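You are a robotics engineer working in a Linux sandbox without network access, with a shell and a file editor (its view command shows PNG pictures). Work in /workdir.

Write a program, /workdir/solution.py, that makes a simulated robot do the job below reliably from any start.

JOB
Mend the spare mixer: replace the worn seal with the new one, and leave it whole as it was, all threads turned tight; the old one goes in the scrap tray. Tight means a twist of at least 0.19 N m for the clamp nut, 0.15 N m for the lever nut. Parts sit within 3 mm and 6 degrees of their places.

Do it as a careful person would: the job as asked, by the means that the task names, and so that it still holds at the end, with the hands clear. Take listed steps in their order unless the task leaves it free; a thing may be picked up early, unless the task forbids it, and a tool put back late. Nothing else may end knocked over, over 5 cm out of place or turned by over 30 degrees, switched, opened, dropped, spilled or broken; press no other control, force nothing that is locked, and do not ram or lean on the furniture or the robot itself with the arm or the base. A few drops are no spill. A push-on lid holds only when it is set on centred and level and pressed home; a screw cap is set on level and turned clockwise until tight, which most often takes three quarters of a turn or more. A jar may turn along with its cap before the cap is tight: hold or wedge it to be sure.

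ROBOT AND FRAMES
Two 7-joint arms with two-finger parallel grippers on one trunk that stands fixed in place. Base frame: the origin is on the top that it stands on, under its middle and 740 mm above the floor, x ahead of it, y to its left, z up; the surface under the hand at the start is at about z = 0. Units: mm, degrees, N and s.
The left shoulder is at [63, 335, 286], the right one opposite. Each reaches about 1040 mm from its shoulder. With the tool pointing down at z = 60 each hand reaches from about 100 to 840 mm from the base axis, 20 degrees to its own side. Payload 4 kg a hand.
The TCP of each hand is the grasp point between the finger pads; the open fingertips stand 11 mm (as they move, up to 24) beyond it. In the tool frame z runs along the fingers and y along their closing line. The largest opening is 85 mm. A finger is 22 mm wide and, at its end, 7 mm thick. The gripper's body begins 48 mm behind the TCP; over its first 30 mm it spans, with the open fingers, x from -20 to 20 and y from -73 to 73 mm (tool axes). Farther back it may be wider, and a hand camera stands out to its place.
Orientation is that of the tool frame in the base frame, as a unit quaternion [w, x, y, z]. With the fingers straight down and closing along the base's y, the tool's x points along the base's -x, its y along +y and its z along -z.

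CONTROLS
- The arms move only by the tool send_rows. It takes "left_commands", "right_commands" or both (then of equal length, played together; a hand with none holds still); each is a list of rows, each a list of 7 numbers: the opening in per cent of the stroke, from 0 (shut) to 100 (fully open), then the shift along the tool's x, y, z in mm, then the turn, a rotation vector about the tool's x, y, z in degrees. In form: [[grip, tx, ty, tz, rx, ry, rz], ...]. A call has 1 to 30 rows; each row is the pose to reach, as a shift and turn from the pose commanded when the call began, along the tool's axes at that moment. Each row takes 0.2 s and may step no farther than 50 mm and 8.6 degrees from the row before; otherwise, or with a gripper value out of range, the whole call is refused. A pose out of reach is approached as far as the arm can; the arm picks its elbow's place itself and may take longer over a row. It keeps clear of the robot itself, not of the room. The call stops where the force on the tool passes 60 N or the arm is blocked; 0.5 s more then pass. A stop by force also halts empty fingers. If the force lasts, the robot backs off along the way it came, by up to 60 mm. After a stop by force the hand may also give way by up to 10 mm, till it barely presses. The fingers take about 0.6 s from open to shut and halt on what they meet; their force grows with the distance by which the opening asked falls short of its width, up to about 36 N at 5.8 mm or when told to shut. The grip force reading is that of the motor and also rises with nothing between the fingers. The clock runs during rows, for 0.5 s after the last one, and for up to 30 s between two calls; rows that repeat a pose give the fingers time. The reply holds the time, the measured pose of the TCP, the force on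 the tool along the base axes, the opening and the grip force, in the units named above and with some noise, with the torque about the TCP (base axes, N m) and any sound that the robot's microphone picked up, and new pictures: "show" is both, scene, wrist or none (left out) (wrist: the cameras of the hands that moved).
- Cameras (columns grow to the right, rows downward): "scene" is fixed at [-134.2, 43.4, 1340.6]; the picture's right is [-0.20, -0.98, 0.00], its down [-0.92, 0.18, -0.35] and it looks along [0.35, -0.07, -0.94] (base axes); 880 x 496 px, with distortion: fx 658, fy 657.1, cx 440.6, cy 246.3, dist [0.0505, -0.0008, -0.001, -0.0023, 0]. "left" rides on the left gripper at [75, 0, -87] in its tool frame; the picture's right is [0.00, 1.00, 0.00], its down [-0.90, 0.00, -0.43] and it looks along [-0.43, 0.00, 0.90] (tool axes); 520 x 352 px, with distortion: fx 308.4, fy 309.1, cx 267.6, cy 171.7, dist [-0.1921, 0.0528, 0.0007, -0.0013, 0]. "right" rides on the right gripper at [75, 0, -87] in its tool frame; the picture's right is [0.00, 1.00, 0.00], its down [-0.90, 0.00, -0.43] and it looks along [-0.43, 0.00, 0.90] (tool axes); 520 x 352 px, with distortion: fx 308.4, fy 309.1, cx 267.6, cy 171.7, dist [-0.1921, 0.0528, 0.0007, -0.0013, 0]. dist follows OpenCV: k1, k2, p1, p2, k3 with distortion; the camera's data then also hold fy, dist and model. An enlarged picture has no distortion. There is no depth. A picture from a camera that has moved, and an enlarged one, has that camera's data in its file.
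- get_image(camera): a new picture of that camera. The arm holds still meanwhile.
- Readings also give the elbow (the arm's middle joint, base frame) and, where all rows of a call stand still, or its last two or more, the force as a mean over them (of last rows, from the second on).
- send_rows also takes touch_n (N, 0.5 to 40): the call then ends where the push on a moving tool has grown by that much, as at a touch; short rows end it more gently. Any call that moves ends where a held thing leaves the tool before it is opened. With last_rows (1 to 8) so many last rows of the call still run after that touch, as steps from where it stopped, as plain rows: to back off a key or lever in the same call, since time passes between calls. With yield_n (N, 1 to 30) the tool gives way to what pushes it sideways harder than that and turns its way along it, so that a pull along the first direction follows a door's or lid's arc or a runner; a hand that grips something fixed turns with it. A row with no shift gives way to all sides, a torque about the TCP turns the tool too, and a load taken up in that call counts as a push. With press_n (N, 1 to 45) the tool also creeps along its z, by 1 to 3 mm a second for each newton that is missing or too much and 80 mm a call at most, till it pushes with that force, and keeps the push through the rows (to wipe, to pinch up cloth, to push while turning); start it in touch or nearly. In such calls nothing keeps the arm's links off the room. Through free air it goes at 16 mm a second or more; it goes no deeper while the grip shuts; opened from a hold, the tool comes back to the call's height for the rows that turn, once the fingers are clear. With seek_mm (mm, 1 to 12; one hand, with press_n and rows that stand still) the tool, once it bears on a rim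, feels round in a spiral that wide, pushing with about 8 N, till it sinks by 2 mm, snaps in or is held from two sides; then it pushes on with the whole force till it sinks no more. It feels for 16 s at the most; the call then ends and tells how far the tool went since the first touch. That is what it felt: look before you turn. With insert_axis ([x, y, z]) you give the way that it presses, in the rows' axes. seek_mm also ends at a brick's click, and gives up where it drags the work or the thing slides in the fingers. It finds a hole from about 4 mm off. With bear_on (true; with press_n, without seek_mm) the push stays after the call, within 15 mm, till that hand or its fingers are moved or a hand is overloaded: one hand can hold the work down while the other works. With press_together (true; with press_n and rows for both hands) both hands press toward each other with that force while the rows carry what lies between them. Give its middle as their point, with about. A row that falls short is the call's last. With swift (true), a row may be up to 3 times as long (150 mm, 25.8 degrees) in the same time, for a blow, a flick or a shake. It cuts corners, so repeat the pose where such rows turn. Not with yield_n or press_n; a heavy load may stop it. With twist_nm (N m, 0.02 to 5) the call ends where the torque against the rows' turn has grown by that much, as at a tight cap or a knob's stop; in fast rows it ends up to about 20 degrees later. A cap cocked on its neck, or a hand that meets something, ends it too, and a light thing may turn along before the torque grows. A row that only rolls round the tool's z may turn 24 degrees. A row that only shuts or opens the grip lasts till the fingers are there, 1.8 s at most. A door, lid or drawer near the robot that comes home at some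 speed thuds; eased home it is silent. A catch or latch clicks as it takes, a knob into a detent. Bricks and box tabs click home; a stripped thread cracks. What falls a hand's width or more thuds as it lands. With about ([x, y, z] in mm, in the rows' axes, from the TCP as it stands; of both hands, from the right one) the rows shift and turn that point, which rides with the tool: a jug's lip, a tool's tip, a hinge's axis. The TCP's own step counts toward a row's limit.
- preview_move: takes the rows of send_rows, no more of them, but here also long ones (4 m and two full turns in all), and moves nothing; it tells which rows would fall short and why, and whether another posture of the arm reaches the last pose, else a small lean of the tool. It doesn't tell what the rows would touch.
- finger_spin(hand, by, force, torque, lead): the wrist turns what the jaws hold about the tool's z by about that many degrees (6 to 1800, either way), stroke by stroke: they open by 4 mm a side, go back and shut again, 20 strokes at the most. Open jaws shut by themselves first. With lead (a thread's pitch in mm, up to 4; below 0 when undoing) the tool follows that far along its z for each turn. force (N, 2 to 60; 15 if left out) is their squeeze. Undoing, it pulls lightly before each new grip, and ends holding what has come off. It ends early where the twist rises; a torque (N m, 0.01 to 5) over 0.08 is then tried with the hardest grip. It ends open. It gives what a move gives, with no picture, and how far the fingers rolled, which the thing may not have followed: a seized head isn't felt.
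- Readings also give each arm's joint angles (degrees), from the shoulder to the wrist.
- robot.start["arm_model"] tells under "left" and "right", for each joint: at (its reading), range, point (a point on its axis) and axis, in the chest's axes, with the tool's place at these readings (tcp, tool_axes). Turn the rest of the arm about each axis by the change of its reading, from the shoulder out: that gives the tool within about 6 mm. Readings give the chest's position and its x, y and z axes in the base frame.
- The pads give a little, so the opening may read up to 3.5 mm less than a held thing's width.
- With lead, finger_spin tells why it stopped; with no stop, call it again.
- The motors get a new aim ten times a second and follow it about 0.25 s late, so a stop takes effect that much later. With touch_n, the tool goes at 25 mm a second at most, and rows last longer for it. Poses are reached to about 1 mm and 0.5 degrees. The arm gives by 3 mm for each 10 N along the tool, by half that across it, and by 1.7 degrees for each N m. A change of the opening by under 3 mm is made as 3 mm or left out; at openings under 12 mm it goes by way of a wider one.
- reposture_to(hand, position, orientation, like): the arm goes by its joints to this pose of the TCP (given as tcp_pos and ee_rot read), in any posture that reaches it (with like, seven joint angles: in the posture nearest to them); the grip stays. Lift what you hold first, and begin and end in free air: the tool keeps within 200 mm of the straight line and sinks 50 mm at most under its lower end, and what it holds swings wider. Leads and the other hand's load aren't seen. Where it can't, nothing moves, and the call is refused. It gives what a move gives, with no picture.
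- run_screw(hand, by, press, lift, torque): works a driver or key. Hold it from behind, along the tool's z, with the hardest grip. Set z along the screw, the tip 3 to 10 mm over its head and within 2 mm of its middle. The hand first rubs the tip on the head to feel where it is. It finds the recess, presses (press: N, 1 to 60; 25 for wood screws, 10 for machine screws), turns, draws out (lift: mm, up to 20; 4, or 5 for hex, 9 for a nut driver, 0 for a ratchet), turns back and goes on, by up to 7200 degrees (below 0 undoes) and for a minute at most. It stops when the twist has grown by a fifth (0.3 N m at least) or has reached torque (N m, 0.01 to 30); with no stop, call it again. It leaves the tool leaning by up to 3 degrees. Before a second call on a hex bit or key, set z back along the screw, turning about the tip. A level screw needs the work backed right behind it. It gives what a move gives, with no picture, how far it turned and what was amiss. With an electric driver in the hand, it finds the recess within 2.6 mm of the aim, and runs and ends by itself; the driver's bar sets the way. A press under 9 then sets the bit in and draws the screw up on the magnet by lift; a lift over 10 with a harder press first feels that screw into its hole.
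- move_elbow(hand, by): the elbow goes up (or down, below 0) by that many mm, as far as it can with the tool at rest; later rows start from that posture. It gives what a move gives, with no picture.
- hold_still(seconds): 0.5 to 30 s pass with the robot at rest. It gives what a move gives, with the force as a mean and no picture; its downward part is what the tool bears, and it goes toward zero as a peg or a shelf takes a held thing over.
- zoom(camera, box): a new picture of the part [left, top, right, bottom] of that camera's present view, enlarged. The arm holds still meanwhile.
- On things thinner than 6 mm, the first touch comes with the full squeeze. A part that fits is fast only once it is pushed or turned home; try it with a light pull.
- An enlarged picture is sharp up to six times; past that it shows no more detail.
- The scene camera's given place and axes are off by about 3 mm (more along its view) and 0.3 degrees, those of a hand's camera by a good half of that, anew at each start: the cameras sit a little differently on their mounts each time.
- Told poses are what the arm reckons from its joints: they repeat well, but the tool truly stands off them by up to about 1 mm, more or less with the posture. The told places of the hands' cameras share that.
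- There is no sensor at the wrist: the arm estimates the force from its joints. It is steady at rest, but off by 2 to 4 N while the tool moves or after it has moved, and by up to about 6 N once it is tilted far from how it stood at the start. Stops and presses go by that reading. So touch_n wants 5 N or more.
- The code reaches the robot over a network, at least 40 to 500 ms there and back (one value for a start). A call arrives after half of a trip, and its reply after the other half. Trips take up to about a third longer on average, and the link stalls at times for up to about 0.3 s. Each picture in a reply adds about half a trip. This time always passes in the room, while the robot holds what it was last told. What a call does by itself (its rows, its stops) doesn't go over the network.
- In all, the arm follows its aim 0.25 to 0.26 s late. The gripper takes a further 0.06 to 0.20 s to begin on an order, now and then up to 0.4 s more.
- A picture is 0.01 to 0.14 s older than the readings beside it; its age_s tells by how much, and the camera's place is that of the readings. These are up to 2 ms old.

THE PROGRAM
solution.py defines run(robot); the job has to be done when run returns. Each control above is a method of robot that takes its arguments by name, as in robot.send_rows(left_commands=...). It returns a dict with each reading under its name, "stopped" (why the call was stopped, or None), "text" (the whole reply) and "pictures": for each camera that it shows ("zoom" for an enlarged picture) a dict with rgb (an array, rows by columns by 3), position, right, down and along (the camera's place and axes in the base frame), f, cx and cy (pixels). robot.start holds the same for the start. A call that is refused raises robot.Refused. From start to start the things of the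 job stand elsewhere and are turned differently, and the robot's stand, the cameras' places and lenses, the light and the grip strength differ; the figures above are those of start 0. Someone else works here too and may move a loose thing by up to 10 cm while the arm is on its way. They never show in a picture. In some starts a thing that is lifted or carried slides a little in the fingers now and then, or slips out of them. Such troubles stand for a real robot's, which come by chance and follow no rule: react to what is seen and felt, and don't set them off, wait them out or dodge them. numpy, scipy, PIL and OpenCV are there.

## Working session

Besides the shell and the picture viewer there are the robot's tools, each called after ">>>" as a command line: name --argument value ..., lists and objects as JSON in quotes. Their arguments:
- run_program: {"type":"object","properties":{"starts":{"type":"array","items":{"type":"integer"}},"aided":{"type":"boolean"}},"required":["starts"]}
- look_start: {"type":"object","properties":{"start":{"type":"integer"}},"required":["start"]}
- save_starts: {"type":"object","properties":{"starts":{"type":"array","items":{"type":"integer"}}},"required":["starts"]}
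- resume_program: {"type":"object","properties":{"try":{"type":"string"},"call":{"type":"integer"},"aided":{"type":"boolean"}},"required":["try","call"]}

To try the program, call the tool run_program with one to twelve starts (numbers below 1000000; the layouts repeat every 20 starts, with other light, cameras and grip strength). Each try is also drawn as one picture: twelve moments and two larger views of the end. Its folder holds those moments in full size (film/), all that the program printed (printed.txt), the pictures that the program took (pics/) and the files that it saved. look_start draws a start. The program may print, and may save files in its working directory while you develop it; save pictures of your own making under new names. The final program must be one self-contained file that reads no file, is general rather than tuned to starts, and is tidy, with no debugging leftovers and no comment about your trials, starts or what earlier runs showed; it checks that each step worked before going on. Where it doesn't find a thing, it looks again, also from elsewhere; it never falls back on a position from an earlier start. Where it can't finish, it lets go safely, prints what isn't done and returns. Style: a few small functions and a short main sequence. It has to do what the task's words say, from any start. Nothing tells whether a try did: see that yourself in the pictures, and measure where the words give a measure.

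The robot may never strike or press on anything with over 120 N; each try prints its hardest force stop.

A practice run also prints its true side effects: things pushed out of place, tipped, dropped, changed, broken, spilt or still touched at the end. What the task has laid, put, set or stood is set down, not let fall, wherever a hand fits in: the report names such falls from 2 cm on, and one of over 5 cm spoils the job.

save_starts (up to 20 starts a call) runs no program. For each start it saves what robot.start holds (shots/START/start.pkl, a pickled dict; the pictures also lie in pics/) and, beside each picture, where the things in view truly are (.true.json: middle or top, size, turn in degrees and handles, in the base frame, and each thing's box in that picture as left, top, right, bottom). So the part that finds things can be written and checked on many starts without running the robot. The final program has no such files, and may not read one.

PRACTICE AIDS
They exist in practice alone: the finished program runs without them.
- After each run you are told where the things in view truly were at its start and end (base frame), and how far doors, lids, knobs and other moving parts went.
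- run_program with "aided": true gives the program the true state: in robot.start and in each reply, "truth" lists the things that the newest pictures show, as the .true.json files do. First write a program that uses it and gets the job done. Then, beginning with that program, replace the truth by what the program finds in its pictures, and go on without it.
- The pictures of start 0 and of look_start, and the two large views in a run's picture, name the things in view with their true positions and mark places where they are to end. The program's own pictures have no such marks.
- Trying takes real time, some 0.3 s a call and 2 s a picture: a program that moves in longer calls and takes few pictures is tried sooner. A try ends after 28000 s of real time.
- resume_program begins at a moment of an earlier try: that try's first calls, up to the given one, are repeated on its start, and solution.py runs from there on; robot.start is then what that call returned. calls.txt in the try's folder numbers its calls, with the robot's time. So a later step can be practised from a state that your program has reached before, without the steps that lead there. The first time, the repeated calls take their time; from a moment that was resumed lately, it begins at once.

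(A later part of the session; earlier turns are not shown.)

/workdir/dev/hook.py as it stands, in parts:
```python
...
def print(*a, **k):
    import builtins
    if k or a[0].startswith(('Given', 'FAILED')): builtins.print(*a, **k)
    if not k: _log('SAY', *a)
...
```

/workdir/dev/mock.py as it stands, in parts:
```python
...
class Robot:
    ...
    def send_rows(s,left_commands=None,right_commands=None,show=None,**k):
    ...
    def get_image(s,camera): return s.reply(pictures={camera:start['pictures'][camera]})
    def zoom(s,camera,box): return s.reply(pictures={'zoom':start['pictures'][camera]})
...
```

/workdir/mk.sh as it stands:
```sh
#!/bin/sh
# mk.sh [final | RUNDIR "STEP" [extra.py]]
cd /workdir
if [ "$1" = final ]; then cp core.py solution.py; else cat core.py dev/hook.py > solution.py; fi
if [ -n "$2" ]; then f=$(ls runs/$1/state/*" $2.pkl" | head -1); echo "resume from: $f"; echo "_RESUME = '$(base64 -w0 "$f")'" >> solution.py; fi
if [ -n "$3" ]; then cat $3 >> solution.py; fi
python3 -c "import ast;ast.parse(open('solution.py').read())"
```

>>> run_program --starts '[328,329,330,331,332,333,334,335,336,337]'

```text
start 328: the program ran to its end; ended at 865 s after 401 calls; force stops 0; side effects: none; picture: runs/037_start328/film.png
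truly, at the start (base frame, mm): new seal middle [166.0, 47.0, 22.0], turned -108.0 degrees; mixer lever middle [196.0, -120.0, 162.0], turned -90.0 degrees; chrome cover middle [229.0, -120.0, 111.0], turned -90.0 degrees; lever nut middle [229.0, -120.0, 174.0], turned -90.0 degrees; scrap tray top [297.0, 126.0, 4.0], turned -97.0 degrees; glass lid middle [329.0, -380.0, 7.0], turned -90.0 degrees; preserving leaflet middle [496.0, -640.0, 133.0], turned -90.0 degrees; spare mixer leaflet middle [493.0, -100.0, 133.0], turned -88.0 degrees; glass lid middle [324.0, -475.0, 7.0], turned -90.0 degrees; yellow plum jar middle [239.0, -380.0, 35.0], turned -90.0 degrees; yellow plum jar middle [234.0, -470.0, 35.0], turned -90.0 degrees; glass lid middle [259.0, -290.0, 7.0], turned -90.0 degrees; cherry jar middle [149.0, -385.0, 35.0], turned -90.0 degrees
truly, at the end (base frame, mm): mixer cartridge middle [228.0, -120.0, 135.0], turned -90.0 degrees; mixer lever middle [196.0, -120.0, 162.0], turned -90.0 degrees; chrome cover middle [229.0, -120.0, 111.0], turned -90.0 degrees; lever nut middle [228.0, -120.0, 174.0], turned 110.0 degrees; worn seal middle [299.0, 125.0, 8.0], turned -27.0 degrees; scrap tray top [297.0, 126.0, 4.0], turned -97.0 degrees; spare mixer leaflet middle [493.0, -100.0, 133.0], turned -88.0 degrees; preserving leaflet middle [496.0, -640.0, 133.0], turned -90.0 degrees; glass lid middle [259.0, -290.0, 7.0], turned -90.0 degrees; seal stand middle [166.0, 45.0, 9.0], turned 72.0 degrees; glass lid middle [169.0, -295.0, 7.0], turned -90.0 degrees; preserving rack middle [239.0, -640.0, 15.0], turned -90.0 degrees; yellow plum jar middle [234.0, -470.0, 35.0], turned -90.0 degrees; yellow plum jar middle [239.0, -380.0, 35.0],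 turned -90.0 degrees; cherry jar middle [149.0, -385.0, 35.0], turned -90.0 degrees; glass lid middle [324.0, -475.0, 7.0], turned -90.0 degrees

start 329: the program ran to its end; ended at 499 s after 205 calls; force stops 0; side effects: none; picture: runs/037_start329/film.png
truly, at the start (base frame, mm): new seal middle [306.0, 39.0, 22.0], turned -108.0 degrees; mixer lever middle [346.0, -120.0, 162.0], turned -90.0 degrees; chrome cover middle [379.0, -120.0, 111.0], turned -90.0 degrees; lever nut middle [379.0, -120.0, 174.0], turned -90.0 degrees; scrap tray top [448.0, 125.0, 4.0], turned -105.0 degrees; seal stand middle [306.0, 39.0, 9.0], turned 72.0 degrees; scrap tray middle [448.0, 125.0, 13.0], turned -105.0 degrees; glass lid middle [319.0, -295.0, 7.0], turned -90.0 degrees; glass lid middle [409.0, -290.0, 7.0], turned -90.0 degrees; cherry jar middle [299.0, -385.0, 35.0], turned -90.0 degrees; yellow plum jar middle [389.0, -380.0, 35.0], turned -90.0 degrees; spare mixer leaflet middle [636.0, -148.0, 133.0], turned -88.0 degrees
truly, at the end (base frame, mm): new seal middle [306.0, 39.0, 22.0], turned -108.0 degrees; mixer cartridge middle [379.0, -120.0, 135.0], turned -87.0 degrees; thrust ring middle [335.0, 78.0, 18.0], turned -99.0 degrees; mixer lever middle [238.0, -9.0, 15.0], turned -161.0 degrees; clamp nut middle [551.0, 200.0, 32.0], turned 10.0 degrees; chrome cover middle [340.0, 129.0, 35.0], turned -78.0 degrees; lever nut middle [419.0, 9.0, 8.0], turned 18.0 degrees; worn seal middle [379.0, -120.0, 90.0], turned -90.0 degrees; scrap tray top [448.0, 125.0, 4.0], turned -105.0 degrees; seal stand middle [306.0, 38.0, 9.0], turned 72.0 degrees; scrap tray middle [448.0, 125.0, 13.0], turned -105.0 degrees;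 cherry jar middle [294.0, -475.0, 35.0], turned -90.0 degrees; preserving rack middle [389.0, -640.0, 15.0], turned -90.0 degrees; yellow plum jar middle [384.0, -470.0, 35.0], turned -90.0 degrees; cherry jar middle [299.0, -385.0, 35.0], turned -90.0 degrees; yellow plum jar middle [389.0, -380.0, 35.0], turned -90.0 degrees
thrust ring: it slipped out of the fingers
thrust ring: the hand does not get near the thrust ring
thrust ring: the hand does not get near the thrust ring
thrust ring: the hand does not get near the thrust ring
thrust ring: the hand does not get near the thrust ring
thrust ring: the hand does not get near the thrust ring
Given up: the thrust ring could not be handled.
Not done: park thrust ring, park cartridge, scrap worn seal, put_on new seal, put_on cartridge, put_on thrust ring, put_on clamp nut, put_on cover, put_on lever, put_on lever nut, centre lever

start 330: the program ran to its end; ended at 996 s after 474 calls; force stops 0; side effects: none; picture: runs/037_start330/film.png
truly, at the start (base frame, mm): new seal middle [253.0, -171.0, 22.0], turned -67.0 degrees; mixer lever middle [346.0, -220.0, 162.0], turned -90.0 degrees; chrome cover middle [379.0, -220.0, 111.0], turned -90.0 degrees; lever nut middle [379.0, -220.0, 174.0], turned -90.0 degrees; scrap tray top [449.0, -43.0, 4.0], turned -102.0 degrees; yellow plum jar middle [389.0, -480.0, 35.0], turned -90.0 degrees; scrap tray middle [449.0, -43.0, 13.0], turned -102.0 degrees; yellow plum jar middle [384.0, -570.0, 35.0], turned -90.0 degrees; cherry jar middle [299.0, -485.0, 35.0], turned -90.0 degrees; glass lid middle [479.0, -480.0, 7.0], turned -90.0 degrees; glass lid middle [409.0, -390.0, 7.0], turned -90.0 degrees; spare mixer leaflet middle [641.0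, -236.0, 133.0], turned -93.0 degrees; cherry jar middle [294.0, -575.0, 35.0], turned -90.0 degrees; glass lid middle [474.0, -575.0, 7.0], turned -90.0 degrees; glass lid middle [319.0, -395.0, 7.0], turned -90.0 degrees
truly, at the end (base frame, mm): mixer lever middle [346.0, -219.0, 162.0], turned -90.0 degrees; chrome cover middle [379.0, -220.0, 111.0], turned -95.0 degrees; lever nut middle [379.0, -219.0, 174.0], turned -171.0 degrees; worn seal middle [454.0, -44.0, 8.0], turned -42.0 degrees; scrap tray top [449.0, -43.0, 4.0], turned -102.0 degrees; seal stand middle [253.0, -170.0, 9.0], turned 113.0 degrees; spare mixer leaflet middle [641.0, -236.0, 133.0], turned -93.0 degrees; cherry jar middle [294.0, -575.0, 35.0], turned -90.0 degrees; glass lid middle [409.0, -390.0, 7.0], turned -90.0 degrees; yellow plum jar middle [384.0, -570.0, 35.0], turned -90.0 degrees; glass lid middle [319.0, -395.0, 7.0], turned -90.0 degrees; scrap tray middle [449.0, -43.0, 13.0], turned -102.0 degrees; cherry jar middle [299.0, -485.0, 35.0], turned -90.0 degrees; yellow plum jar middle [389.0, -480.0, 35.0], turned -90.0 degrees; preserving rack middle [389.0, -740.0, 15.0], turned -90.0 degrees; glass lid middle [474.0, -575.0, 7.0], turned -90.0 degrees
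cartridge: the cartridge was not seen in the fingers
lever: it slipped out of the fingers
lever: it slipped out of the fingers
lever nut: it slipped out of the fingers

start 331: the program ran to its end; ended at 787 s after 406 calls; force stops 0; side effects: none; picture: runs/037_start331/film.png
truly, at the start (base frame, mm): new seal middle [122.0, -59.0, 22.0], turned -87.0 degrees; mixer lever middle [246.0, -120.0, 162.0], turned -90.0 degrees; chrome cover middle [279.0, -120.0, 111.0], turned -90.0 degrees; lever nut middle [279.0, -120.0, 174.0], turned -90.0 degrees; scrap tray top [331.0, 75.0, 4.0], turned -88.0 degrees; spare mixer leaflet middle [533.0, -148.0, 133.0], turned -89.0 degrees; yellow plum jar middle [289.0, -380.0, 35.0], turned -90.0 degrees; glass lid middle [309.0, -290.0, 7.0], turned -90.0 degrees; glass lid middle [379.0, -380.0, 7.0], turned -90.0 degrees; glass lid middle [219.0, -295.0, 7.0], turned -90.0 degrees; cherry jar middle [199.0, -385.0, 35.0], turned -90.0 degrees; yellow plum jar middle [284.0, -470.0, 35.0], turned -90.0 degrees; glass lid middle [374.0, -475.0, 7.0], turned -90.0 degrees; cherry jar middle [194.0, -475.0, 35.0], turned -90.0 degrees; scrap tray middle [331.0, 75.0, 13.0], turned -88.0 degrees
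truly, at the end (base frame, mm): mixer lever middle [245.0, -119.0, 162.0], turned -91.0 degrees; chrome cover middle [279.0, -120.0, 111.0], turned -90.0 degrees; lever nut middle [278.0, -120.0, 174.0], turned 112.0 degrees; worn seal middle [333.0, 75.0, 8.0], turned -23.0 degrees; scrap tray top [331.0, 75.0, 4.0], turned -88.0 degrees; spare mixer leaflet middle [533.0, -148.0, 133.0], turned -89.0 degrees; glass lid middle [309.0, -290.0, 7.0], turned -90.0 degrees; seal stand middle [121.0, -59.0, 9.0], turned 93.0 degrees; glass lid middle [219.0, -295.0, 7.0], turned -90.0 degrees; preserving rack middle [289.0, -640.0, 15.0], turned -90.0 degrees; scrap tray middle [331.0, 75.0, 13.0], turned -88.0 degrees; yellow plum jar middle [284.0, -470.0, 35.0], turned -90.0 degrees; preserving leaflet middle [546.0, -640.0, 133.0], turned -90.0 degrees; yellow plum jar middle [289.0, -380.0, 35.0], turned -90.0 degrees; cherry jar middle [194.0, -475.0, 35.0], turned -90.0 degrees; cherry jar middle [199.0, -385.0, 35.0], turned -90.0 degrees
cover: the cover is no longer there

start 332: the program ran to its end; ended at 835 s after 199 calls; force stops 0; side effects: none; picture: runs/037_start332/film.png
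truly, at the start (base frame, mm): new seal middle [217.0, -35.0, 22.0], turned -81.0 degrees; mixer lever middle [346.0, -120.0, 162.0], turned -90.0 degrees; chrome cover middle [379.0, -120.0, 111.0], turned -90.0 degrees; lever nut middle [379.0, -120.0, 174.0], turned -90.0 degrees; scrap tray top [448.0, 119.0, 4.0], turned -68.0 degrees; cherry jar middle [299.0, -385.0, 35.0], turned -90.0 degrees; glass lid middle [319.0, -295.0, 7.0], turned -90.0 degrees; yellow plum jar middle [389.0, -380.0, 35.0], turned -90.0 degrees; glass lid middle [409.0, -290.0, 7.0], turned -90.0 degrees; scrap tray middle [448.0, 119.0, 13.0], turned -68.0 degrees
truly, at the end (base frame, mm): new seal middle [217.0, -35.0, 22.0], turned -81.0 degrees; mixer cartridge middle [379.0, -119.0, 135.0], turned -87.0 degrees; mixer lever middle [558.0, 300.0, 55.0], turned -41.0 degrees; chrome cover middle [379.0, -120.0, 111.0], turned -90.0 degrees; lever nut middle [348.0, 21.0, 8.0], turned 38.0 degrees; scrap tray top [448.0, 119.0, 4.0], turned -68.0 degrees; scrap tray middle [448.0, 119.0, 13.0], turned -68.0 degrees; seal stand middle [217.0, -35.0, 9.0], turned 99.0 degrees; cherry jar middle [294.0, -475.0, 35.0], turned -90.0 degrees; preserving rack middle [389.0, -640.0, 15.0], turned -90.0 degrees; spare mixer leaflet middle [641.0, -81.0, 133.0], turned -93.0 degrees; yellow plum jar middle [384.0, -470.0, 35.0], turned -90.0 degrees; cherry jar middle [299.0, -385.0, 35.0], turned -90.0 degrees; yellow plum jar middle [389.0, -380.0, 35.0], turned -90.0 degrees; glass lid middle [474.0, -475.0, 7.0], turned -90.0 degrees; glass lid middle [409.0, -290.0, 7.0], turned -90.0 degrees
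lever: it slipped out of the fingers
lever: it slipped out of the fingers
Given up: the lever is nowhere to be seen.
Not done: park lever, park cover, park clamp nut, park thrust ring, park cartridge, scrap worn seal, put_on new seal, put_on cartridge, put_on thrust ring, put_on clamp nut, put_on cover, put_on lever, put_on lever nut, centre lever

start 333: the program ran to its end; ended at 888 s after 400 calls; force stops 0; side effects: none; picture: runs/037_start333/film.png
truly, at the start (base frame, mm): new seal middle [235.0, 108.0, 22.0], turned -110.0 degrees; mixer lever middle [246.0, -70.0, 162.0], turned -90.0 degrees; chrome cover middle [279.0, -70.0, 111.0], turned -90.0 degrees; lever nut middle [279.0, -70.0, 174.0], turned -90.0 degrees; scrap tray top [363.0, 102.0, 4.0], turned -84.0 degrees; scrap tray middle [363.0, 102.0, 13.0], turned -84.0 degrees; seal stand middle [235.0, 108.0, 9.0], turned 70.0 degrees; spare mixer leaflet middle [543.0, -45.0, 133.0], turned -89.0 degrees; glass lid middle [309.0, -240.0, 7.0], turned -90.0 degrees; yellow plum jar middle [289.0, -330.0, 35.0], turned -90.0 degrees; glass lid middle [219.0, -245.0, 7.0], turned -90.0 degrees; cherry jar middle [199.0, -335.0, 35.0], turned -90.0 degrees; glass lid middle [379.0, -330.0, 7.0], turned -90.0 degrees
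truly, at the end (base frame, mm): mixer lever middle [246.0, -70.0, 162.0], turned -91.0 degrees; chrome cover middle [279.0, -70.0, 111.0], turned -90.0 degrees; lever nut middle [279.0, -71.0, 174.0], turned 116.0 degrees; worn seal middle [367.0, 102.0, 8.0], turned -21.0 degrees; scrap tray top [364.0, 102.0, 4.0], turned -84.0 degrees; spare mixer leaflet middle [543.0, -45.0, 133.0], turned -89.0 degrees; glass lid middle [309.0, -240.0, 7.0], turned -90.0 degrees; glass lid middle [219.0, -245.0, 7.0], turned -90.0 degrees; seal stand middle [234.0, 108.0, 9.0], turned 70.0 degrees; scrap tray middle [364.0, 102.0, 13.0], turned -84.0 degrees; preserving rack middle [289.0, -590.0, 15.0], turned -90.0 degrees; preserving leaflet middle [546.0, -590.0, 133.0], turned -90.0 degrees; yellow plum jar middle [289.0, -330.0, 35.0], turned -90.0 degrees; cherry jar middle [199.0, -335.0, 35.0], turned -90.0 degrees; yellow plum jar middle [284.0, -420.0, 35.0], turned -90.0 degrees; cherry jar middle [194.0, -425.0, 35.0], turned -90.0 degrees

start 334: the program ran to its end; ended at 1203 s after 600 calls; force stops 0; side effects: none; picture: runs/037_start334/film.png
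truly, at the start (base frame, mm): new seal middle [303.0, 46.0, 22.0], turned -127.0 degrees; mixer lever middle [346.0, -70.0, 162.0], turned -90.0 degrees; chrome cover middle [379.0, -70.0, 111.0], turned -90.0 degrees; lever nut middle [379.0, -70.0, 174.0], turned -90.0 degrees; scrap tray top [461.0, 96.0, 4.0], turned -97.0 degrees; yellow plum jar middle [389.0, -330.0, 35.0], turned -90.0 degrees; spare mixer leaflet middle [646.0, -127.0, 133.0], turned -91.0 degrees; glass lid middle [409.0, -240.0, 7.0], turned -90.0 degrees; glass lid middle [319.0, -245.0, 7.0], turned -90.0 degrees; cherry jar middle [299.0, -335.0, 35.0], turned -90.0 degrees; seal stand middle [303.0, 46.0, 9.0], turned 53.0 degrees; scrap tray middle [461.0, 96.0, 13.0], turned -97.0 degrees; glass lid middle [479.0, -330.0, 7.0], turned -90.0 degrees; yellow plum jar middle [384.0, -420.0, 35.0], turned -90.0 degrees; cherry jar middle [294.0, -425.0, 35.0], turned -90.0 degrees; glass lid middle [474.0, -425.0, 7.0], turned -90.0 degrees
truly, at the end (base frame, mm): mixer lever middle [346.0, -70.0, 162.0], turned -90.0 degrees; chrome cover middle [379.0, -70.0, 111.0], turned -87.0 degrees; lever nut middle [379.0, -69.0, 174.0], turned 46.0 degrees; worn seal middle [462.0, 96.0, 8.0], turned -45.0 degrees; scrap tray top [462.0, 96.0, 4.0], turned -97.0 degrees; seal stand middle [303.0, 46.0, 9.0], turned 53.0 degrees; spare mixer leaflet middle [646.0, -127.0, 133.0], turned -91.0 degrees; glass lid middle [409.0, -240.0, 7.0], turned -90.0 degrees; glass lid middle [319.0, -245.0, 7.0], turned -90.0 degrees; scrap tray middle [462.0, 96.0, 13.0], turned -97.0 degrees; preserving rack middle [389.0, -590.0, 15.0], turned -90.0 degrees; yellow plum jar middle [389.0, -330.0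, 35.0], turned -90.0 degrees; cherry jar middle [294.0, -425.0, 35.0], turned -90.0 degrees; cherry jar middle [299.0, -335.0, 35.0], turned -90.0 degrees; yellow plum jar middle [384.0, -420.0, 35.0], turned -90.0 degrees; glass lid middle [479.0, -330.0, 7.0], turned -90.0 degrees
lever nut: it slipped out of the fingers
lever nut: it slipped out of the fingers

start 335: the program ran to its end; ended at 499 s after 226 calls; force stops 0; side effects: none; picture: runs/037_start335/film.png
truly, at the start (base frame, mm): new seal middle [280.0, 62.0, 22.0], turned -126.0 degrees; mixer lever middle [346.0, -120.0, 162.0], turned -90.0 degrees; chrome cover middle [379.0, -120.0, 111.0], turned -90.0 degrees; lever nut middle [379.0, -120.0, 174.0], turned -90.0 degrees; scrap tray top [441.0, 117.0, 4.0], turned -108.0 degrees; scrap tray middle [441.0, 117.0, 13.0], turned -108.0 degrees; seal stand middle [280.0, 62.0, 9.0], turned 54.0 degrees
truly, at the end (base frame, mm): new seal middle [278.0, 62.0, 22.0], turned -125.0 degrees; mixer cartridge middle [363.0, 24.0, 18.0], turned 8.0 degrees; thrust ring middle [357.0, 65.0, 18.0], turned -176.0 degrees; mixer lever middle [224.0, -12.0, 15.0], turned -151.0 degrees; clamp nut middle [342.0, 128.0, 32.0], turned -10.0 degrees; chrome cover middle [422.0, -3.0, 35.0], turned -105.0 degrees; lever nut middle [328.0, 61.0, 8.0], turned 76.0 degrees; worn seal middle [379.0, -121.0, 90.0], turned -89.0 degrees; scrap tray top [441.0, 117.0, 4.0], turned -108.0 degrees; seal stand middle [278.0, 63.0, 9.0], turned 57.0 degrees; scrap tray middle [441.0, 117.0, 13.0], turned -108.0 degrees; cherry jar middle [294.0, -475.0, 35.0], turned -90.0 degrees; preserving rack middle [389.0, -640.0, 15.0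], turned -90.0 degrees; yellow plum jar middle [384.0, -470.0, 35.0], turned -90.0 degrees; spare mixer leaflet middle [639.0, -133.0, 133.0], turned -89.0 degrees; cherry jar middle [299.0, -385.0, 35.0], turned -90.0 degrees
thrust ring: the thrust ring is not seen on the mixer
thrust ring: the fingers do not get down round the thrust ring
thrust ring: the fingers do not get down round the thrust ring
thrust ring: the fingers do not get down round the thrust ring
thrust ring: the fingers do not get down round the thrust ring
thrust ring: the fingers do not get down round the thrust ring
Given up: the thrust ring could not be handled.
Not done: park thrust ring, park cartridge, scrap worn seal, put_on new seal, put_on cartridge, put_on thrust ring, put_on clamp nut, put_on cover, put_on lever, put_on lever nut, centre lever

start 336: the program ran to its end; ended at 863 s after 393 calls; force stops 0; side effects: none; picture: runs/037_start336/film.png
truly, at the start (base frame, mm): new seal middle [243.0, 73.0, 22.0], turned -56.0 degrees; mixer lever middle [346.0, -20.0, 162.0], turned -90.0 degrees; chrome cover middle [379.0, -20.0, 111.0], turned -90.0 degrees; lever nut middle [379.0, -20.0, 174.0], turned -90.0 degrees; scrap tray top [438.0, 215.0, 4.0], turned -73.0 degrees; yellow plum jar middle [389.0, -280.0, 35.0], turned -90.0 degrees; glass lid middle [409.0, -190.0, 7.0], turned -90.0 degrees; cherry jar middle [299.0, -285.0, 35.0], turned -90.0 degrees; glass lid middle [319.0, -195.0, 7.0], turned -90.0 degrees; scrap tray middle [438.0, 215.0, 13.0], turned -73.0 degrees; glass lid middle [479.0, -280.0, 7.0], turned -90.0 degrees; spare mixer leaflet middle [637.0, -20.0, 133.0], turned -92.0 degrees; yellow plum jar middle [384.0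, -370.0, 35.0], turned -90.0 degrees; cherry jar middle [294.0, -375.0, 35.0], turned -90.0 degrees; glass lid middle [474.0, -375.0, 7.0], turned -90.0 degrees; seal stand middle [243.0, 73.0, 9.0], turned 124.0 degrees
truly, at the end (base frame, mm): mixer cartridge middle [379.0, -19.0, 135.0], turned -90.0 degrees; mixer lever middle [346.0, -19.0, 162.0], turned -91.0 degrees; chrome cover middle [379.0, -20.0, 111.0], turned -90.0 degrees; lever nut middle [379.0, -19.0, 174.0], turned 115.0 degrees; worn seal middle [442.0, 216.0, 8.0], turned -23.0 degrees; scrap tray top [438.0, 215.0, 4.0], turned -73.0 degrees; spare mixer leaflet middle [637.0, -20.0, 133.0], turned -92.0 degrees; seal stand middle [243.0, 73.0, 9.0], turned 124.0 degrees; glass lid middle [409.0, -190.0, 7.0], turned -90.0 degrees; glass lid middle [319.0, -195.0, 7.0], turned -90.0 degrees; yellow plum jar middle [389.0, -280.0, 35.0], turned -90.0 degrees; preserving rack middle [389.0, -540.0, 15.0], turned -90.0 degrees; scrap tray middle [438.0, 215.0, 13.0], turned -73.0 degrees; cherry jar middle [299.0, -285.0, 35.0], turned -90.0 degrees; glass lid middle [479.0, -280.0, 7.0], turned -90.0 degrees; cherry jar middle [294.0, -375.0, 35.0], turned -90.0 degrees

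start 337: the program ran to its end; ended at 871 s after 401 calls; force stops 0; side effects: none; picture: runs/037_start337/film.png
truly, at the start (base frame, mm): new seal middle [117.0, 22.0, 22.0], turned -115.0 degrees; mixer lever middle [246.0, -20.0, 162.0], turned -90.0 degrees; chrome cover middle [279.0, -20.0, 111.0], turned -90.0 degrees; lever nut middle [279.0, -20.0, 174.0], turned -90.0 degrees; scrap tray top [349.0, 108.0, 4.0], turned -122.0 degrees; spare mixer leaflet middle [546.0, -20.0, 133.0], turned -90.0 degrees; glass lid middle [309.0, -190.0, 7.0], turned -90.0 degrees; glass lid middle [379.0, -280.0, 7.0], turned -90.0 degrees; yellow plum jar middle [289.0, -280.0, 35.0], turned -90.0 degrees; glass lid middle [219.0, -195.0, 7.0], turned -90.0 degrees; yellow plum jar middle [284.0, -370.0, 35.0], turned -90.0 degrees; glass lid middle [374.0, -375.0, 7.0], turned -90.0 degrees; cherry jar middle [199.0, -285.0, 35.0], turned -90.0 degrees; scrap tray middle [349.0, 108.0, 13.0], turned -122.0 degrees
truly, at the end (base frame, mm): mixer lever middle [246.0, -19.0, 162.0], turned -91.0 degrees; chrome cover middle [279.0, -20.0, 111.0], turned -90.0 degrees; lever nut middle [279.0, -19.0, 174.0], turned 111.0 degrees; worn seal middle [352.0, 110.0, 8.0], turned -62.0 degrees; scrap tray top [349.0, 108.0, 4.0], turned -122.0 degrees; scrap tray middle [349.0, 108.0, 13.0], turned -122.0 degrees; spare mixer leaflet middle [546.0, -20.0, 133.0], turned -90.0 degrees; seal stand middle [117.0, 23.0, 9.0], turned 65.0 degrees; glass lid middle [309.0, -190.0, 7.0], turned -90.0 degrees; glass lid middle [219.0, -195.0, 7.0], turned -90.0 degrees; preserving rack middle [289.0, -540.0, 15.0], turned -90.0 degrees; yellow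 plum jar middle [289.0, -280.0, 35.0], turned -90.0 degrees; preserving leaflet middle [546.0, -540.0, 133.0], turned -90.0 degrees; cherry jar middle [199.0, -285.0, 35.0], turned -90.0 degrees; glass lid middle [379.0, -280.0, 7.0], turned -90.0 degrees; yellow plum jar middle [284.0, -370.0, 35.0], turned -90.0 degrees
```

```bash
cd /workdir; cat mont.py | head -40; ls runs/037_start335/pics | grep png | paste -sd' '; awk '{print $1,$2,$4}' runs/037_start335/calls.txt | sed -n 90,150p | paste -sd' '
```

```text
import sys
from PIL import Image, ImageDraw
def mont(files,out,cols=2,scale=1.0):
    ims=[Image.open(f).convert('RGB') for f in files]
    w=max(i.width for i in ims);h=max(i.height for i in ims)
    w=int(w*scale);h=int(h*scale)
    rows=(len(ims)+cols-1)//cols
    W=Image.new('RGB',(w*cols,h*rows))
    for k,(i,f) in enumerate(zip(ims,files)):
        i=i.resize((int(i.width*scale),int(i.height*scale)),Image.LANCZOS)
        d=ImageDraw.Draw(i); d.text((3,3),'/'.join(f.split('/')[-3::2]),fill=(255,255,0))
        W.paste(i,(w*(k%cols),h*(k//cols)))
    W.save(out)
if __name__=='__main__':
    mont(sys.argv[4:],sys.argv[1],int(sys.argv[2]),float(sys.argv[3]))
000_left.png 000_right.png 000_scene.png 006_left.png 007_zoom.png 008_zoom.png 012_left.png 016_left.png 020_left.png 023_scene.png 027_zoom.png 030_zoom.png 032_zoom.png 035_zoom.png 038_zoom.png 078_zoom.png 087_zoom.png 097_zoom.png 106_zoom.png 115_zoom.png 124_zoom.png 150_zoom.png 159_zoom.png 161_zoom.png 163_zoom.png 167_zoom.png 169_zoom.png 171_zoom.png 173_zoom.png 178_left.png 180_zoom.png 182_zoom.png 184_left.png 185_zoom.png 190_zoom.png 197_zoom.png 199_zoom.png 202_left.png 203_zoom.png 207_zoom.png 214_zoom.png 217_zoom.png 219_left.png 220_zoom.png 224_zoom.png 232_zoom.png 234_zoom.png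 236_left.png 237_zoom.png 241_zoom.png 249_zoom.png 251_zoom.png 253_left.png 254_zoom.png 258_zoom.png
90 224.1 zoom 91 225.4 send_rows 92 230.3 send_rows 93 231.6 send_rows 94 233.0 send_rows 95 235.5 send_rows 96 237.0 send_rows 97 238.3 send_rows 98 238.6 zoom 99 240.7 send_rows 100 241.8 send_rows 101 244.1 send_rows 102 247.6 send_rows 103 251.0 send_rows 104 254.5 send_rows 105 257.9 send_rows 106 261.4 send_rows 107 264.9 send_rows 108 268.4 send_rows 109 271.6 send_rows 110 275.1 send_rows 111 278.5 send_rows 112 282.0 send_rows 113 285.4 send_rows 114 288.8 send_rows 115 290.1 send_rows 116 291.1 send_rows 117 293.3 send_rows 118 298.6 send_rows 119 300.1 send_rows 120 300.3 zoom 121 301.8 send_rows 122 306.6 send_rows 123 307.7 send_rows 124 309.1 send_rows 125 311.4 send_rows 126 313.9 send_rows 127 315.2 send_rows 128 315.4 zoom 129 317.4 send_rows 130 317.6 zoom 131 320.0 send_rows 132 320.2 zoom 133 322.7 send_rows 134 323.8 send_rows 135 324.0 zoom 136 326.7 send_rows 137 326.9 zoom 138 333.1 send_rows 139 333.3 zoom 140 336.0 send_rows 141 336.2 zoom 142 353.5 send_rows 143 356.9 reposture_to 144 357.9 send_rows 145 358.1 get_image 146 360.8 send_rows 147 361.0 zoom 148 363.7 send_rows 149 363.9 zoom 150 369.8 send_rows
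```

View /workdir/runs/037_start335/film.png

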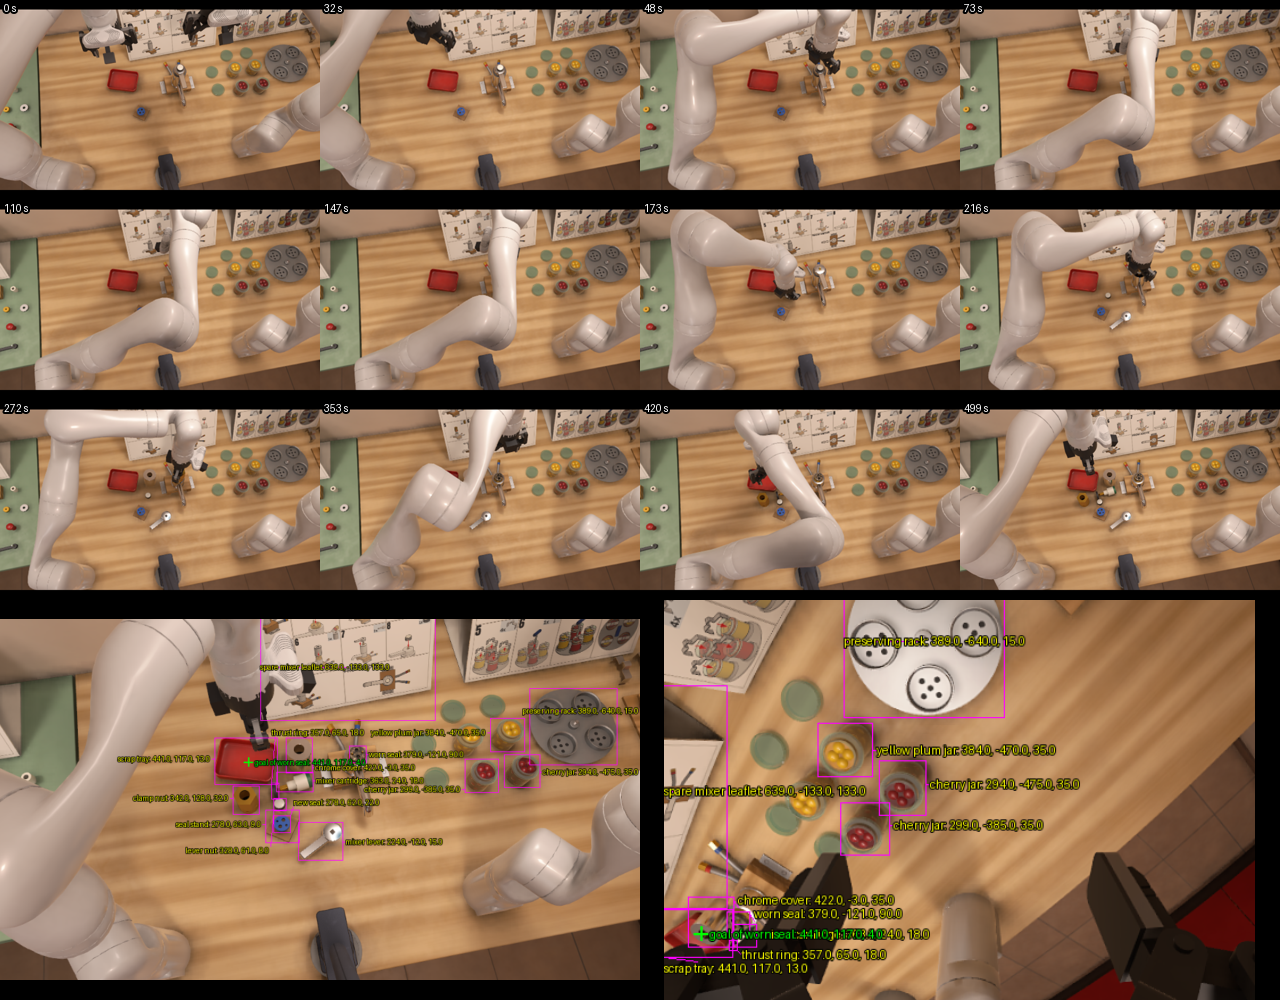

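```bash
cd /workdir && P=runs/037_start335/pics; python3 mont.py /tmp/a.png 3 0.6 $P/124_zoom.png $P/150_zoom.png $P/159_zoom.png $P/178_left.png $P/180_zoom.png $P/190_zoom.png $P/197_zoom.png $P/207_zoom.png $P/258_zoom.png; python3 -c "
from PIL import Image; print(Image.open('/tmp/a.png').size)"
```

```text
(936, 633)
```

View /tmp/a.png

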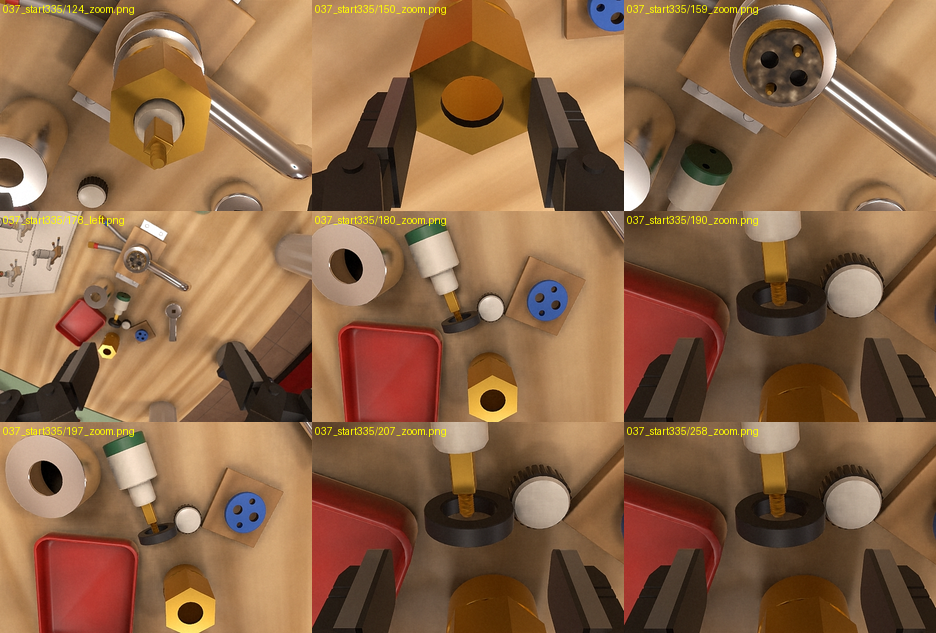

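```bash
cd /workdir && cat > solution.py <<'E'
def show(robot, tag):
    r = robot.get_image(camera="left")
    s = robot.zoom(camera="left", box=[160, 60, 380, 260])
    print(tag, r["left_tcp_pos"], r["left_ft_force"], r["left_opening"], [(t["name"], t["centre"], t["tilt"]) for t in r["truth"] + s["truth"] if t["name"] in ("mixer cartridge", "thrust ring", "clamp nut")][:3])
def run(robot):
    show(robot, "begin")
    for k in range(5):
        robot.send_rows(left_commands=[[0, 0, 0, -20, 0, 0, 0]], show="none")
        show(robot, k)
E
```

```text
(no output)
```

>>> resume_program --try "037_start335" --call 117 --aided true

```text
start 335: the program crashed; ended at 294 s after 2 calls; force stops 0; side effects: mixer nut is still touched; picture: runs/038_start335/film.png
truly, at the start (base frame, mm): new seal middle [280.0, 62.0, 22.0], turned -126.0 degrees; mixer lever middle [346.0, -120.0, 162.0], turned -90.0 degrees; chrome cover middle [379.0, -120.0, 111.0], turned -90.0 degrees; lever nut middle [379.0, -120.0, 174.0], turned -90.0 degrees; scrap tray top [441.0, 117.0, 4.0], turned -108.0 degrees; scrap tray middle [441.0, 117.0, 13.0], turned -108.0 degrees; seal stand middle [280.0, 62.0, 9.0], turned 54.0 degrees
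truly, at the end (base frame, mm): new seal middle [280.0, 62.0, 22.0], turned -126.0 degrees; mixer cartridge middle [379.0, -119.0, 135.0], turned -87.0 degrees; thrust ring middle [379.0, -120.0, 133.0], turned -87.0 degrees; mixer lever middle [224.0, -12.0, 15.0], turned -151.0 degrees; clamp nut middle [378.0, -120.0, 116.0], turned 90.0 degrees; chrome cover middle [422.0, -3.0, 35.0], turned -105.0 degrees; lever nut middle [351.0, 19.0, 8.0], turned 40.0 degrees; scrap tray top [441.0, 117.0, 4.0], turned -108.0 degrees; glass lid middle [409.0, -290.0, 7.0], turned -90.0 degrees; glass lid middle [319.0, -295.0, 7.0], turned -90.0 degrees; seal stand middle [280.0, 62.0, 9.0], turned 54.0 degrees; spare mixer leaflet middle [639.0, -133.0, 133.0], turned -89.0 degrees; yellow plum jar middle [389.0, -380.0, 35.0], turned -90.0 degrees; scrap tray middle [441.0, 117.0, 13.0], turned -108.0 degrees; cherry jar middle [299.0, -385.0, 35.0], turned -90.0 degrees; glass lid middle [479.0, -380.0, 7.0], turned -90.0 degrees
Traceback (most recent call last):
  File "solution.py", line 6, in run
    show(robot, "begin")
    ~~~~^^^^^^^^^^^^^^^^
  File "solution.py", line 4, in show
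    print(tag, r["left_tcp_pos"], r["left_ft_force"], r["left_opening"], [(t["name"], t["centre"], t["tilt"]) for t in r["truth"] + s["truth"] if t["name"] in ("mixer cartridge", "thrust ring", "clamp nut")][:3])
               ~^^^^^^^^^^^^^^^^
KeyError: 'left_tcp_pos'
```

```bash
cd /workdir && cat > solution.py <<'E'
def show(robot, tag, r):
    p = robot.get_image(camera="left")
    s = robot.zoom(camera="left", box=[160, 60, 380, 260])
    print(tag, r["left_tcp_pos"], r["left_ft_force"], r["left_opening"], r["left_finger_force"], r.get("stopped"), {t["name"]: (t["centre"], t["yaw"], t["tilt"]) for t in p["truth"] + s["truth"] if t["name"] in ("mixer cartridge", "thrust ring", "clamp nut")})
def run(robot):
    show(robot, "begin", robot.start)
    for k in range(5):
        r = robot.send_rows(left_commands=[[0, 0, 0, -10, 0, 0, 0], [0, 0, 0, -20, 0, 0, 0]], show="none")
        show(robot, k, r)
E
```

```text
(no output)
```

>>> resume_program --try "037_start335" --call 117 --aided true

```text
start 335: the program ran to its end; ended at 303 s after 17 calls; force stops 0; side effects: mixer nut is still touched; picture: runs/039_start335/film.png
truly, at the start (base frame, mm): new seal middle [280.0, 62.0, 22.0], turned -126.0 degrees; mixer lever middle [346.0, -120.0, 162.0], turned -90.0 degrees; chrome cover middle [379.0, -120.0, 111.0], turned -90.0 degrees; lever nut middle [379.0, -120.0, 174.0], turned -90.0 degrees; scrap tray top [441.0, 117.0, 4.0], turned -108.0 degrees; scrap tray middle [441.0, 117.0, 13.0], turned -108.0 degrees; seal stand middle [280.0, 62.0, 9.0], turned 54.0 degrees
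truly, at the end (base frame, mm): new seal middle [280.0, 62.0, 22.0], turned -126.0 degrees; mixer cartridge middle [379.0, -119.0, 135.0], turned -87.0 degrees; thrust ring middle [379.0, -120.0, 133.0], turned -87.0 degrees; mixer lever middle [224.0, -12.0, 15.0], turned -151.0 degrees; clamp nut middle [378.0, -120.0, 217.0], turned 90.0 degrees; chrome cover middle [422.0, -3.0, 35.0], turned -105.0 degrees; lever nut middle [351.0, 19.0, 8.0], turned 40.0 degrees; worn seal middle [379.0, -120.0, 90.0], turned -88.0 degrees; scrap tray top [441.0, 117.0, 4.0], turned -108.0 degrees; glass lid middle [409.0, -290.0, 7.0], turned -90.0 degrees; spare mixer leaflet middle [639.0, -133.0, 133.0], turned -89.0 degrees; glass lid middle [319.0, -295.0, 7.0], turned -90.0 degrees; seal stand middle [280.0, 62.0, 9.0], turned 54.0 degrees; yellow plum jar middle [389.0, -380.0, 35.0], turned -90.0 degrees; scrap tray middle [441.0, 117.0, 13.0], turned -108.0 degrees; cherry jar middle [299.0, -385.0, 35.0], turned -90.0 degrees
begin [378.0, -119.8, 168.0] [1.1, -0.8, -2.6] 40.5 34.0 None {'mixer cartridge': ([379.0, -119.0, 135.0], -87.0, 0), 'thrust ring': ([379.0, -120.0, 133.0], -87.0, 0), 'clamp nut': ([378.0, -120.0, 116.0], 90.0, 0)}
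0 [378.1, -118.5, 189.0] [0.1, 0.4, -2.3] 40.5 33.7 None {'mixer cartridge': ([379.0, -119.0, 135.0], -87.0, 0), 'thrust ring': ([379.0, -120.0, 133.0], -87.0, 0), 'clamp nut': ([378.0, -119.0, 137.0], 90.0, 0)}
1 [378.1, -119.3, 208.7] [1.2, 1.1, -1.9] 40.5 33.5 None {'mixer cartridge': ([379.0, -119.0, 135.0], -87.0, 0), 'thrust ring': ([379.0, -120.0, 133.0], -87.0, 0), 'clamp nut': ([378.0, -119.0, 157.0], 90.0, 0)}
2 [378.3, -119.4, 229.5] [0.1, 1.8, -2.5] 40.5 33.7 None {'mixer cartridge': ([379.0, -119.0, 135.0], -87.0, 0), 'thrust ring': ([379.0, -120.0, 133.0], -87.0, 0), 'clamp nut': ([378.0, -119.0, 177.0], 90.0, 0)}
3 [378.2, -119.7, 249.1] [0.5, -0.8, -2.6] 40.5 33.9 None {'mixer cartridge': ([379.0, -119.0, 135.0], -87.0, 0), 'thrust ring': ([379.0, -120.0, 133.0], -87.0, 0), 'clamp nut': ([378.0, -120.0, 197.0], 90.0, 0)}
4 [378.4, -119.5, 269.1] [-0.9, 0.2, -2.6] 40.5 33.8 None {'mixer cartridge': ([379.0, -119.0, 135.0], -87.0, 0), 'thrust ring': ([379.0, -120.0, 133.0], -87.0, 0), 'clamp nut': ([378.0, -120.0, 217.0], 90.0, 0)}
```

```bash
cd /workdir && ./mk.sh final; ls runs/037_start329/pics | grep png | tail -28| paste -sd' ';  ls runs/037_start332/pics | grep png | tail -n +14| paste -sd' '; P=runs/037_start329/pics; python3 mont.py /tmp/a.png 3 0.6 $(ls $P/*.png | tail -22 | head -9)
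```

```text
106_zoom.png 115_zoom.png 124_zoom.png 151_zoom.png 160_zoom.png 171_zoom.png 173_zoom.png 178_left.png 180_zoom.png 182_zoom.png 184_left.png 185_zoom.png 193_zoom.png 195_zoom.png 197_left.png 198_zoom.png 206_zoom.png 208_zoom.png 210_left.png 211_zoom.png 219_zoom.png 221_zoom.png 223_left.png 224_zoom.png 232_zoom.png 234_zoom.png 236_left.png 237_zoom.png
035_zoom.png 038_zoom.png 078_zoom.png 088_zoom.png 099_zoom.png 101_zoom.png 104_zoom.png 106_zoom.png 111_left.png 113_zoom.png 115_zoom.png 118_left.png 119_zoom.png 122_zoom.png 132_zoom.png 134_zoom.png 137_left.png 138_zoom.png 141_zoom.png 163_zoom.png 165_zoom.png 170_left.png 172_zoom.png 174_zoom.png 177_zoom.png 179_zoom.png 184_left.png 187_left.png 189_zoom.png 191_zoom.png 194_zoom.png 196_zoom.png 201_left.png 203_zoom.png 205_zoom.png 208_zoom.png 210_zoom.png 215_scene.png 217_zoom.png 219_zoom.png 222_zoom.png 224_zoom.png 226_zoom.png 229_zoom.png 231_zoom.png 233_zoom.png 236_zoom.png 238_zoom.png
```

View /tmp/a.png

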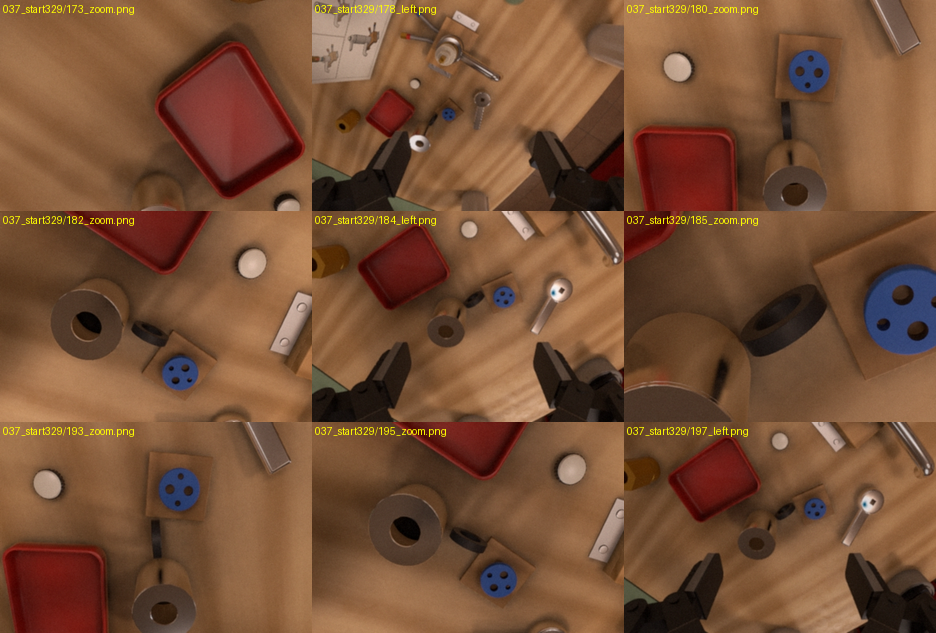

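View /workdir/runs/037_start332/film.png

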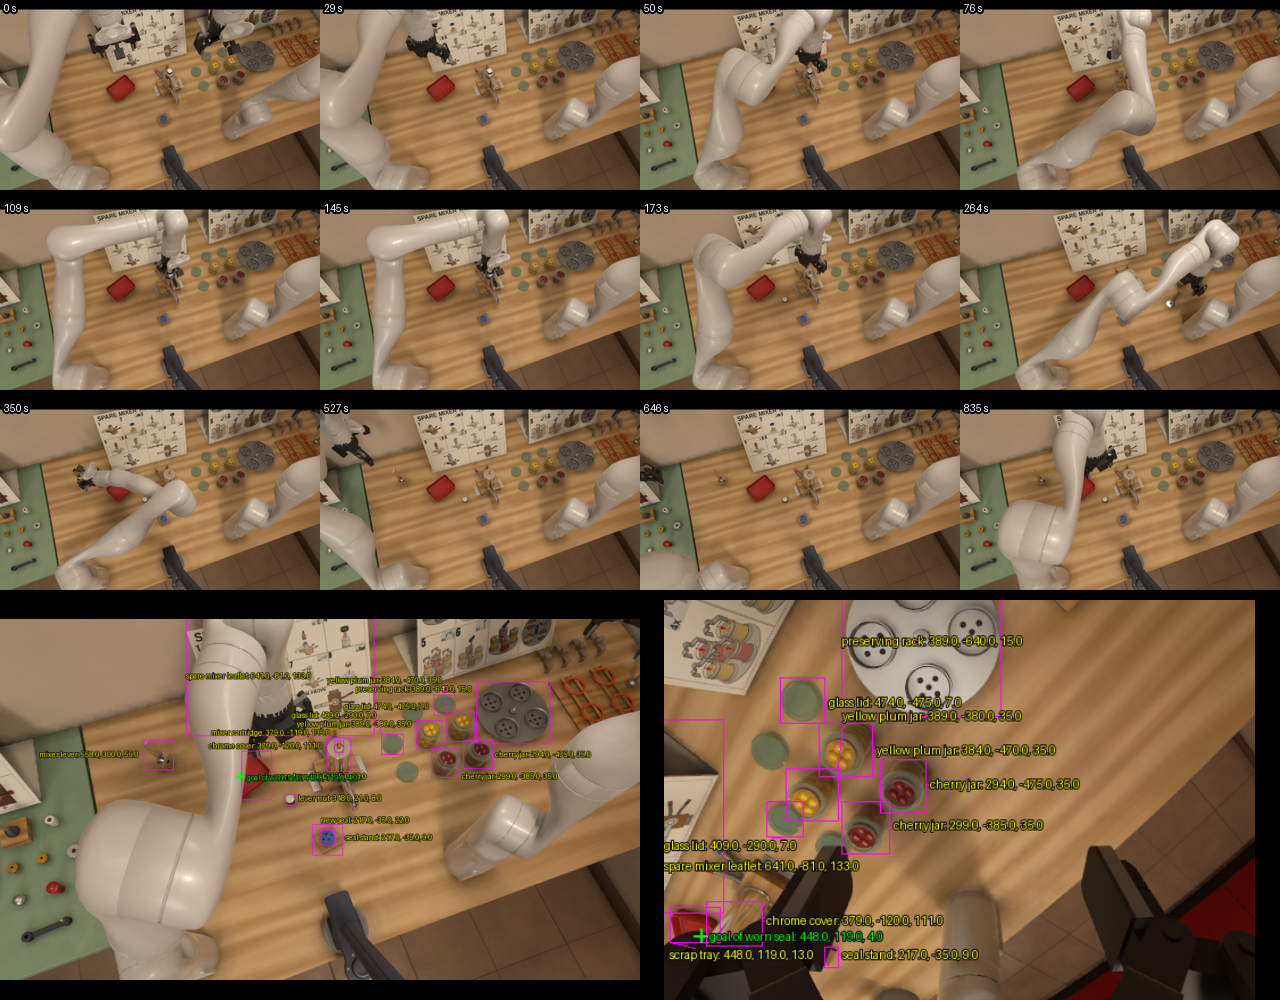

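```bash
cd /workdir && P=runs/037_start332/pics; python3 mont.py /tmp/a.png 3 0.6 $P/099_zoom.png $P/113_zoom.png $P/115_zoom.png $P/122_zoom.png $P/132_zoom.png $P/134_zoom.png $P/141_zoom.png $P/163_zoom.png $P/165_zoom.png;  awk '{print $1,$2,$4}' runs/037_start332/calls.txt | sed -n 70,140p | paste -sd' '
```

```text
70 178.7 send_rows 71 181.0 send_rows 72 183.4 send_rows 73 184.6 send_rows 74 186.8 send_rows 75 189.7 send_rows 76 189.8 zoom 77 192.5 send_rows 78 192.6 zoom 79 200.4 send_rows 80 200.4 zoom 81 203.0 send_rows 82 203.0 zoom 83 234.4 send_rows 84 237.9 reposture_to 85 238.7 send_rows 86 238.7 get_image 87 242.2 send_rows 88 242.3 zoom 89 245.0 send_rows 90 245.1 zoom 91 264.5 send_rows 92 264.5 get_image 93 265.9 zoom 94 267.7 send_rows 95 269.3 send_rows 96 269.4 zoom 97 270.6 send_rows 98 271.4 send_rows 99 273.0 send_rows 100 275.0 send_rows 101 276.8 send_rows 102 277.8 send_rows 103 281.4 send_rows 104 284.2 send_rows 105 284.2 zoom 106 287.0 send_rows 107 287.1 zoom 108 308.1 send_rows 109 308.2 get_image 110 309.6 zoom 111 311.5 send_rows 112 313.1 send_rows 113 313.2 zoom 114 314.4 send_rows 115 315.2 send_rows 116 316.8 send_rows 117 318.5 send_rows 118 326.2 send_rows 119 329.0 send_rows 120 330.2 send_rows 121 331.7 send_rows 122 336.4 send_rows 123 337.6 send_rows 124 338.9 send_rows 125 341.2 send_rows 126 342.9 send_rows 127 349.5 send_rows 128 350.5 send_rows 129 351.7 send_rows 130 353.1 send_rows 131 358.9 send_rows 132 361.3 send_rows 133 361.4 zoom 134 363.9 send_rows 135 364.0 zoom 136 395.6 send_rows 137 398.7 reposture_to 138 399.5 send_rows 139 399.5 get_image 140 403.4 send_rows
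```

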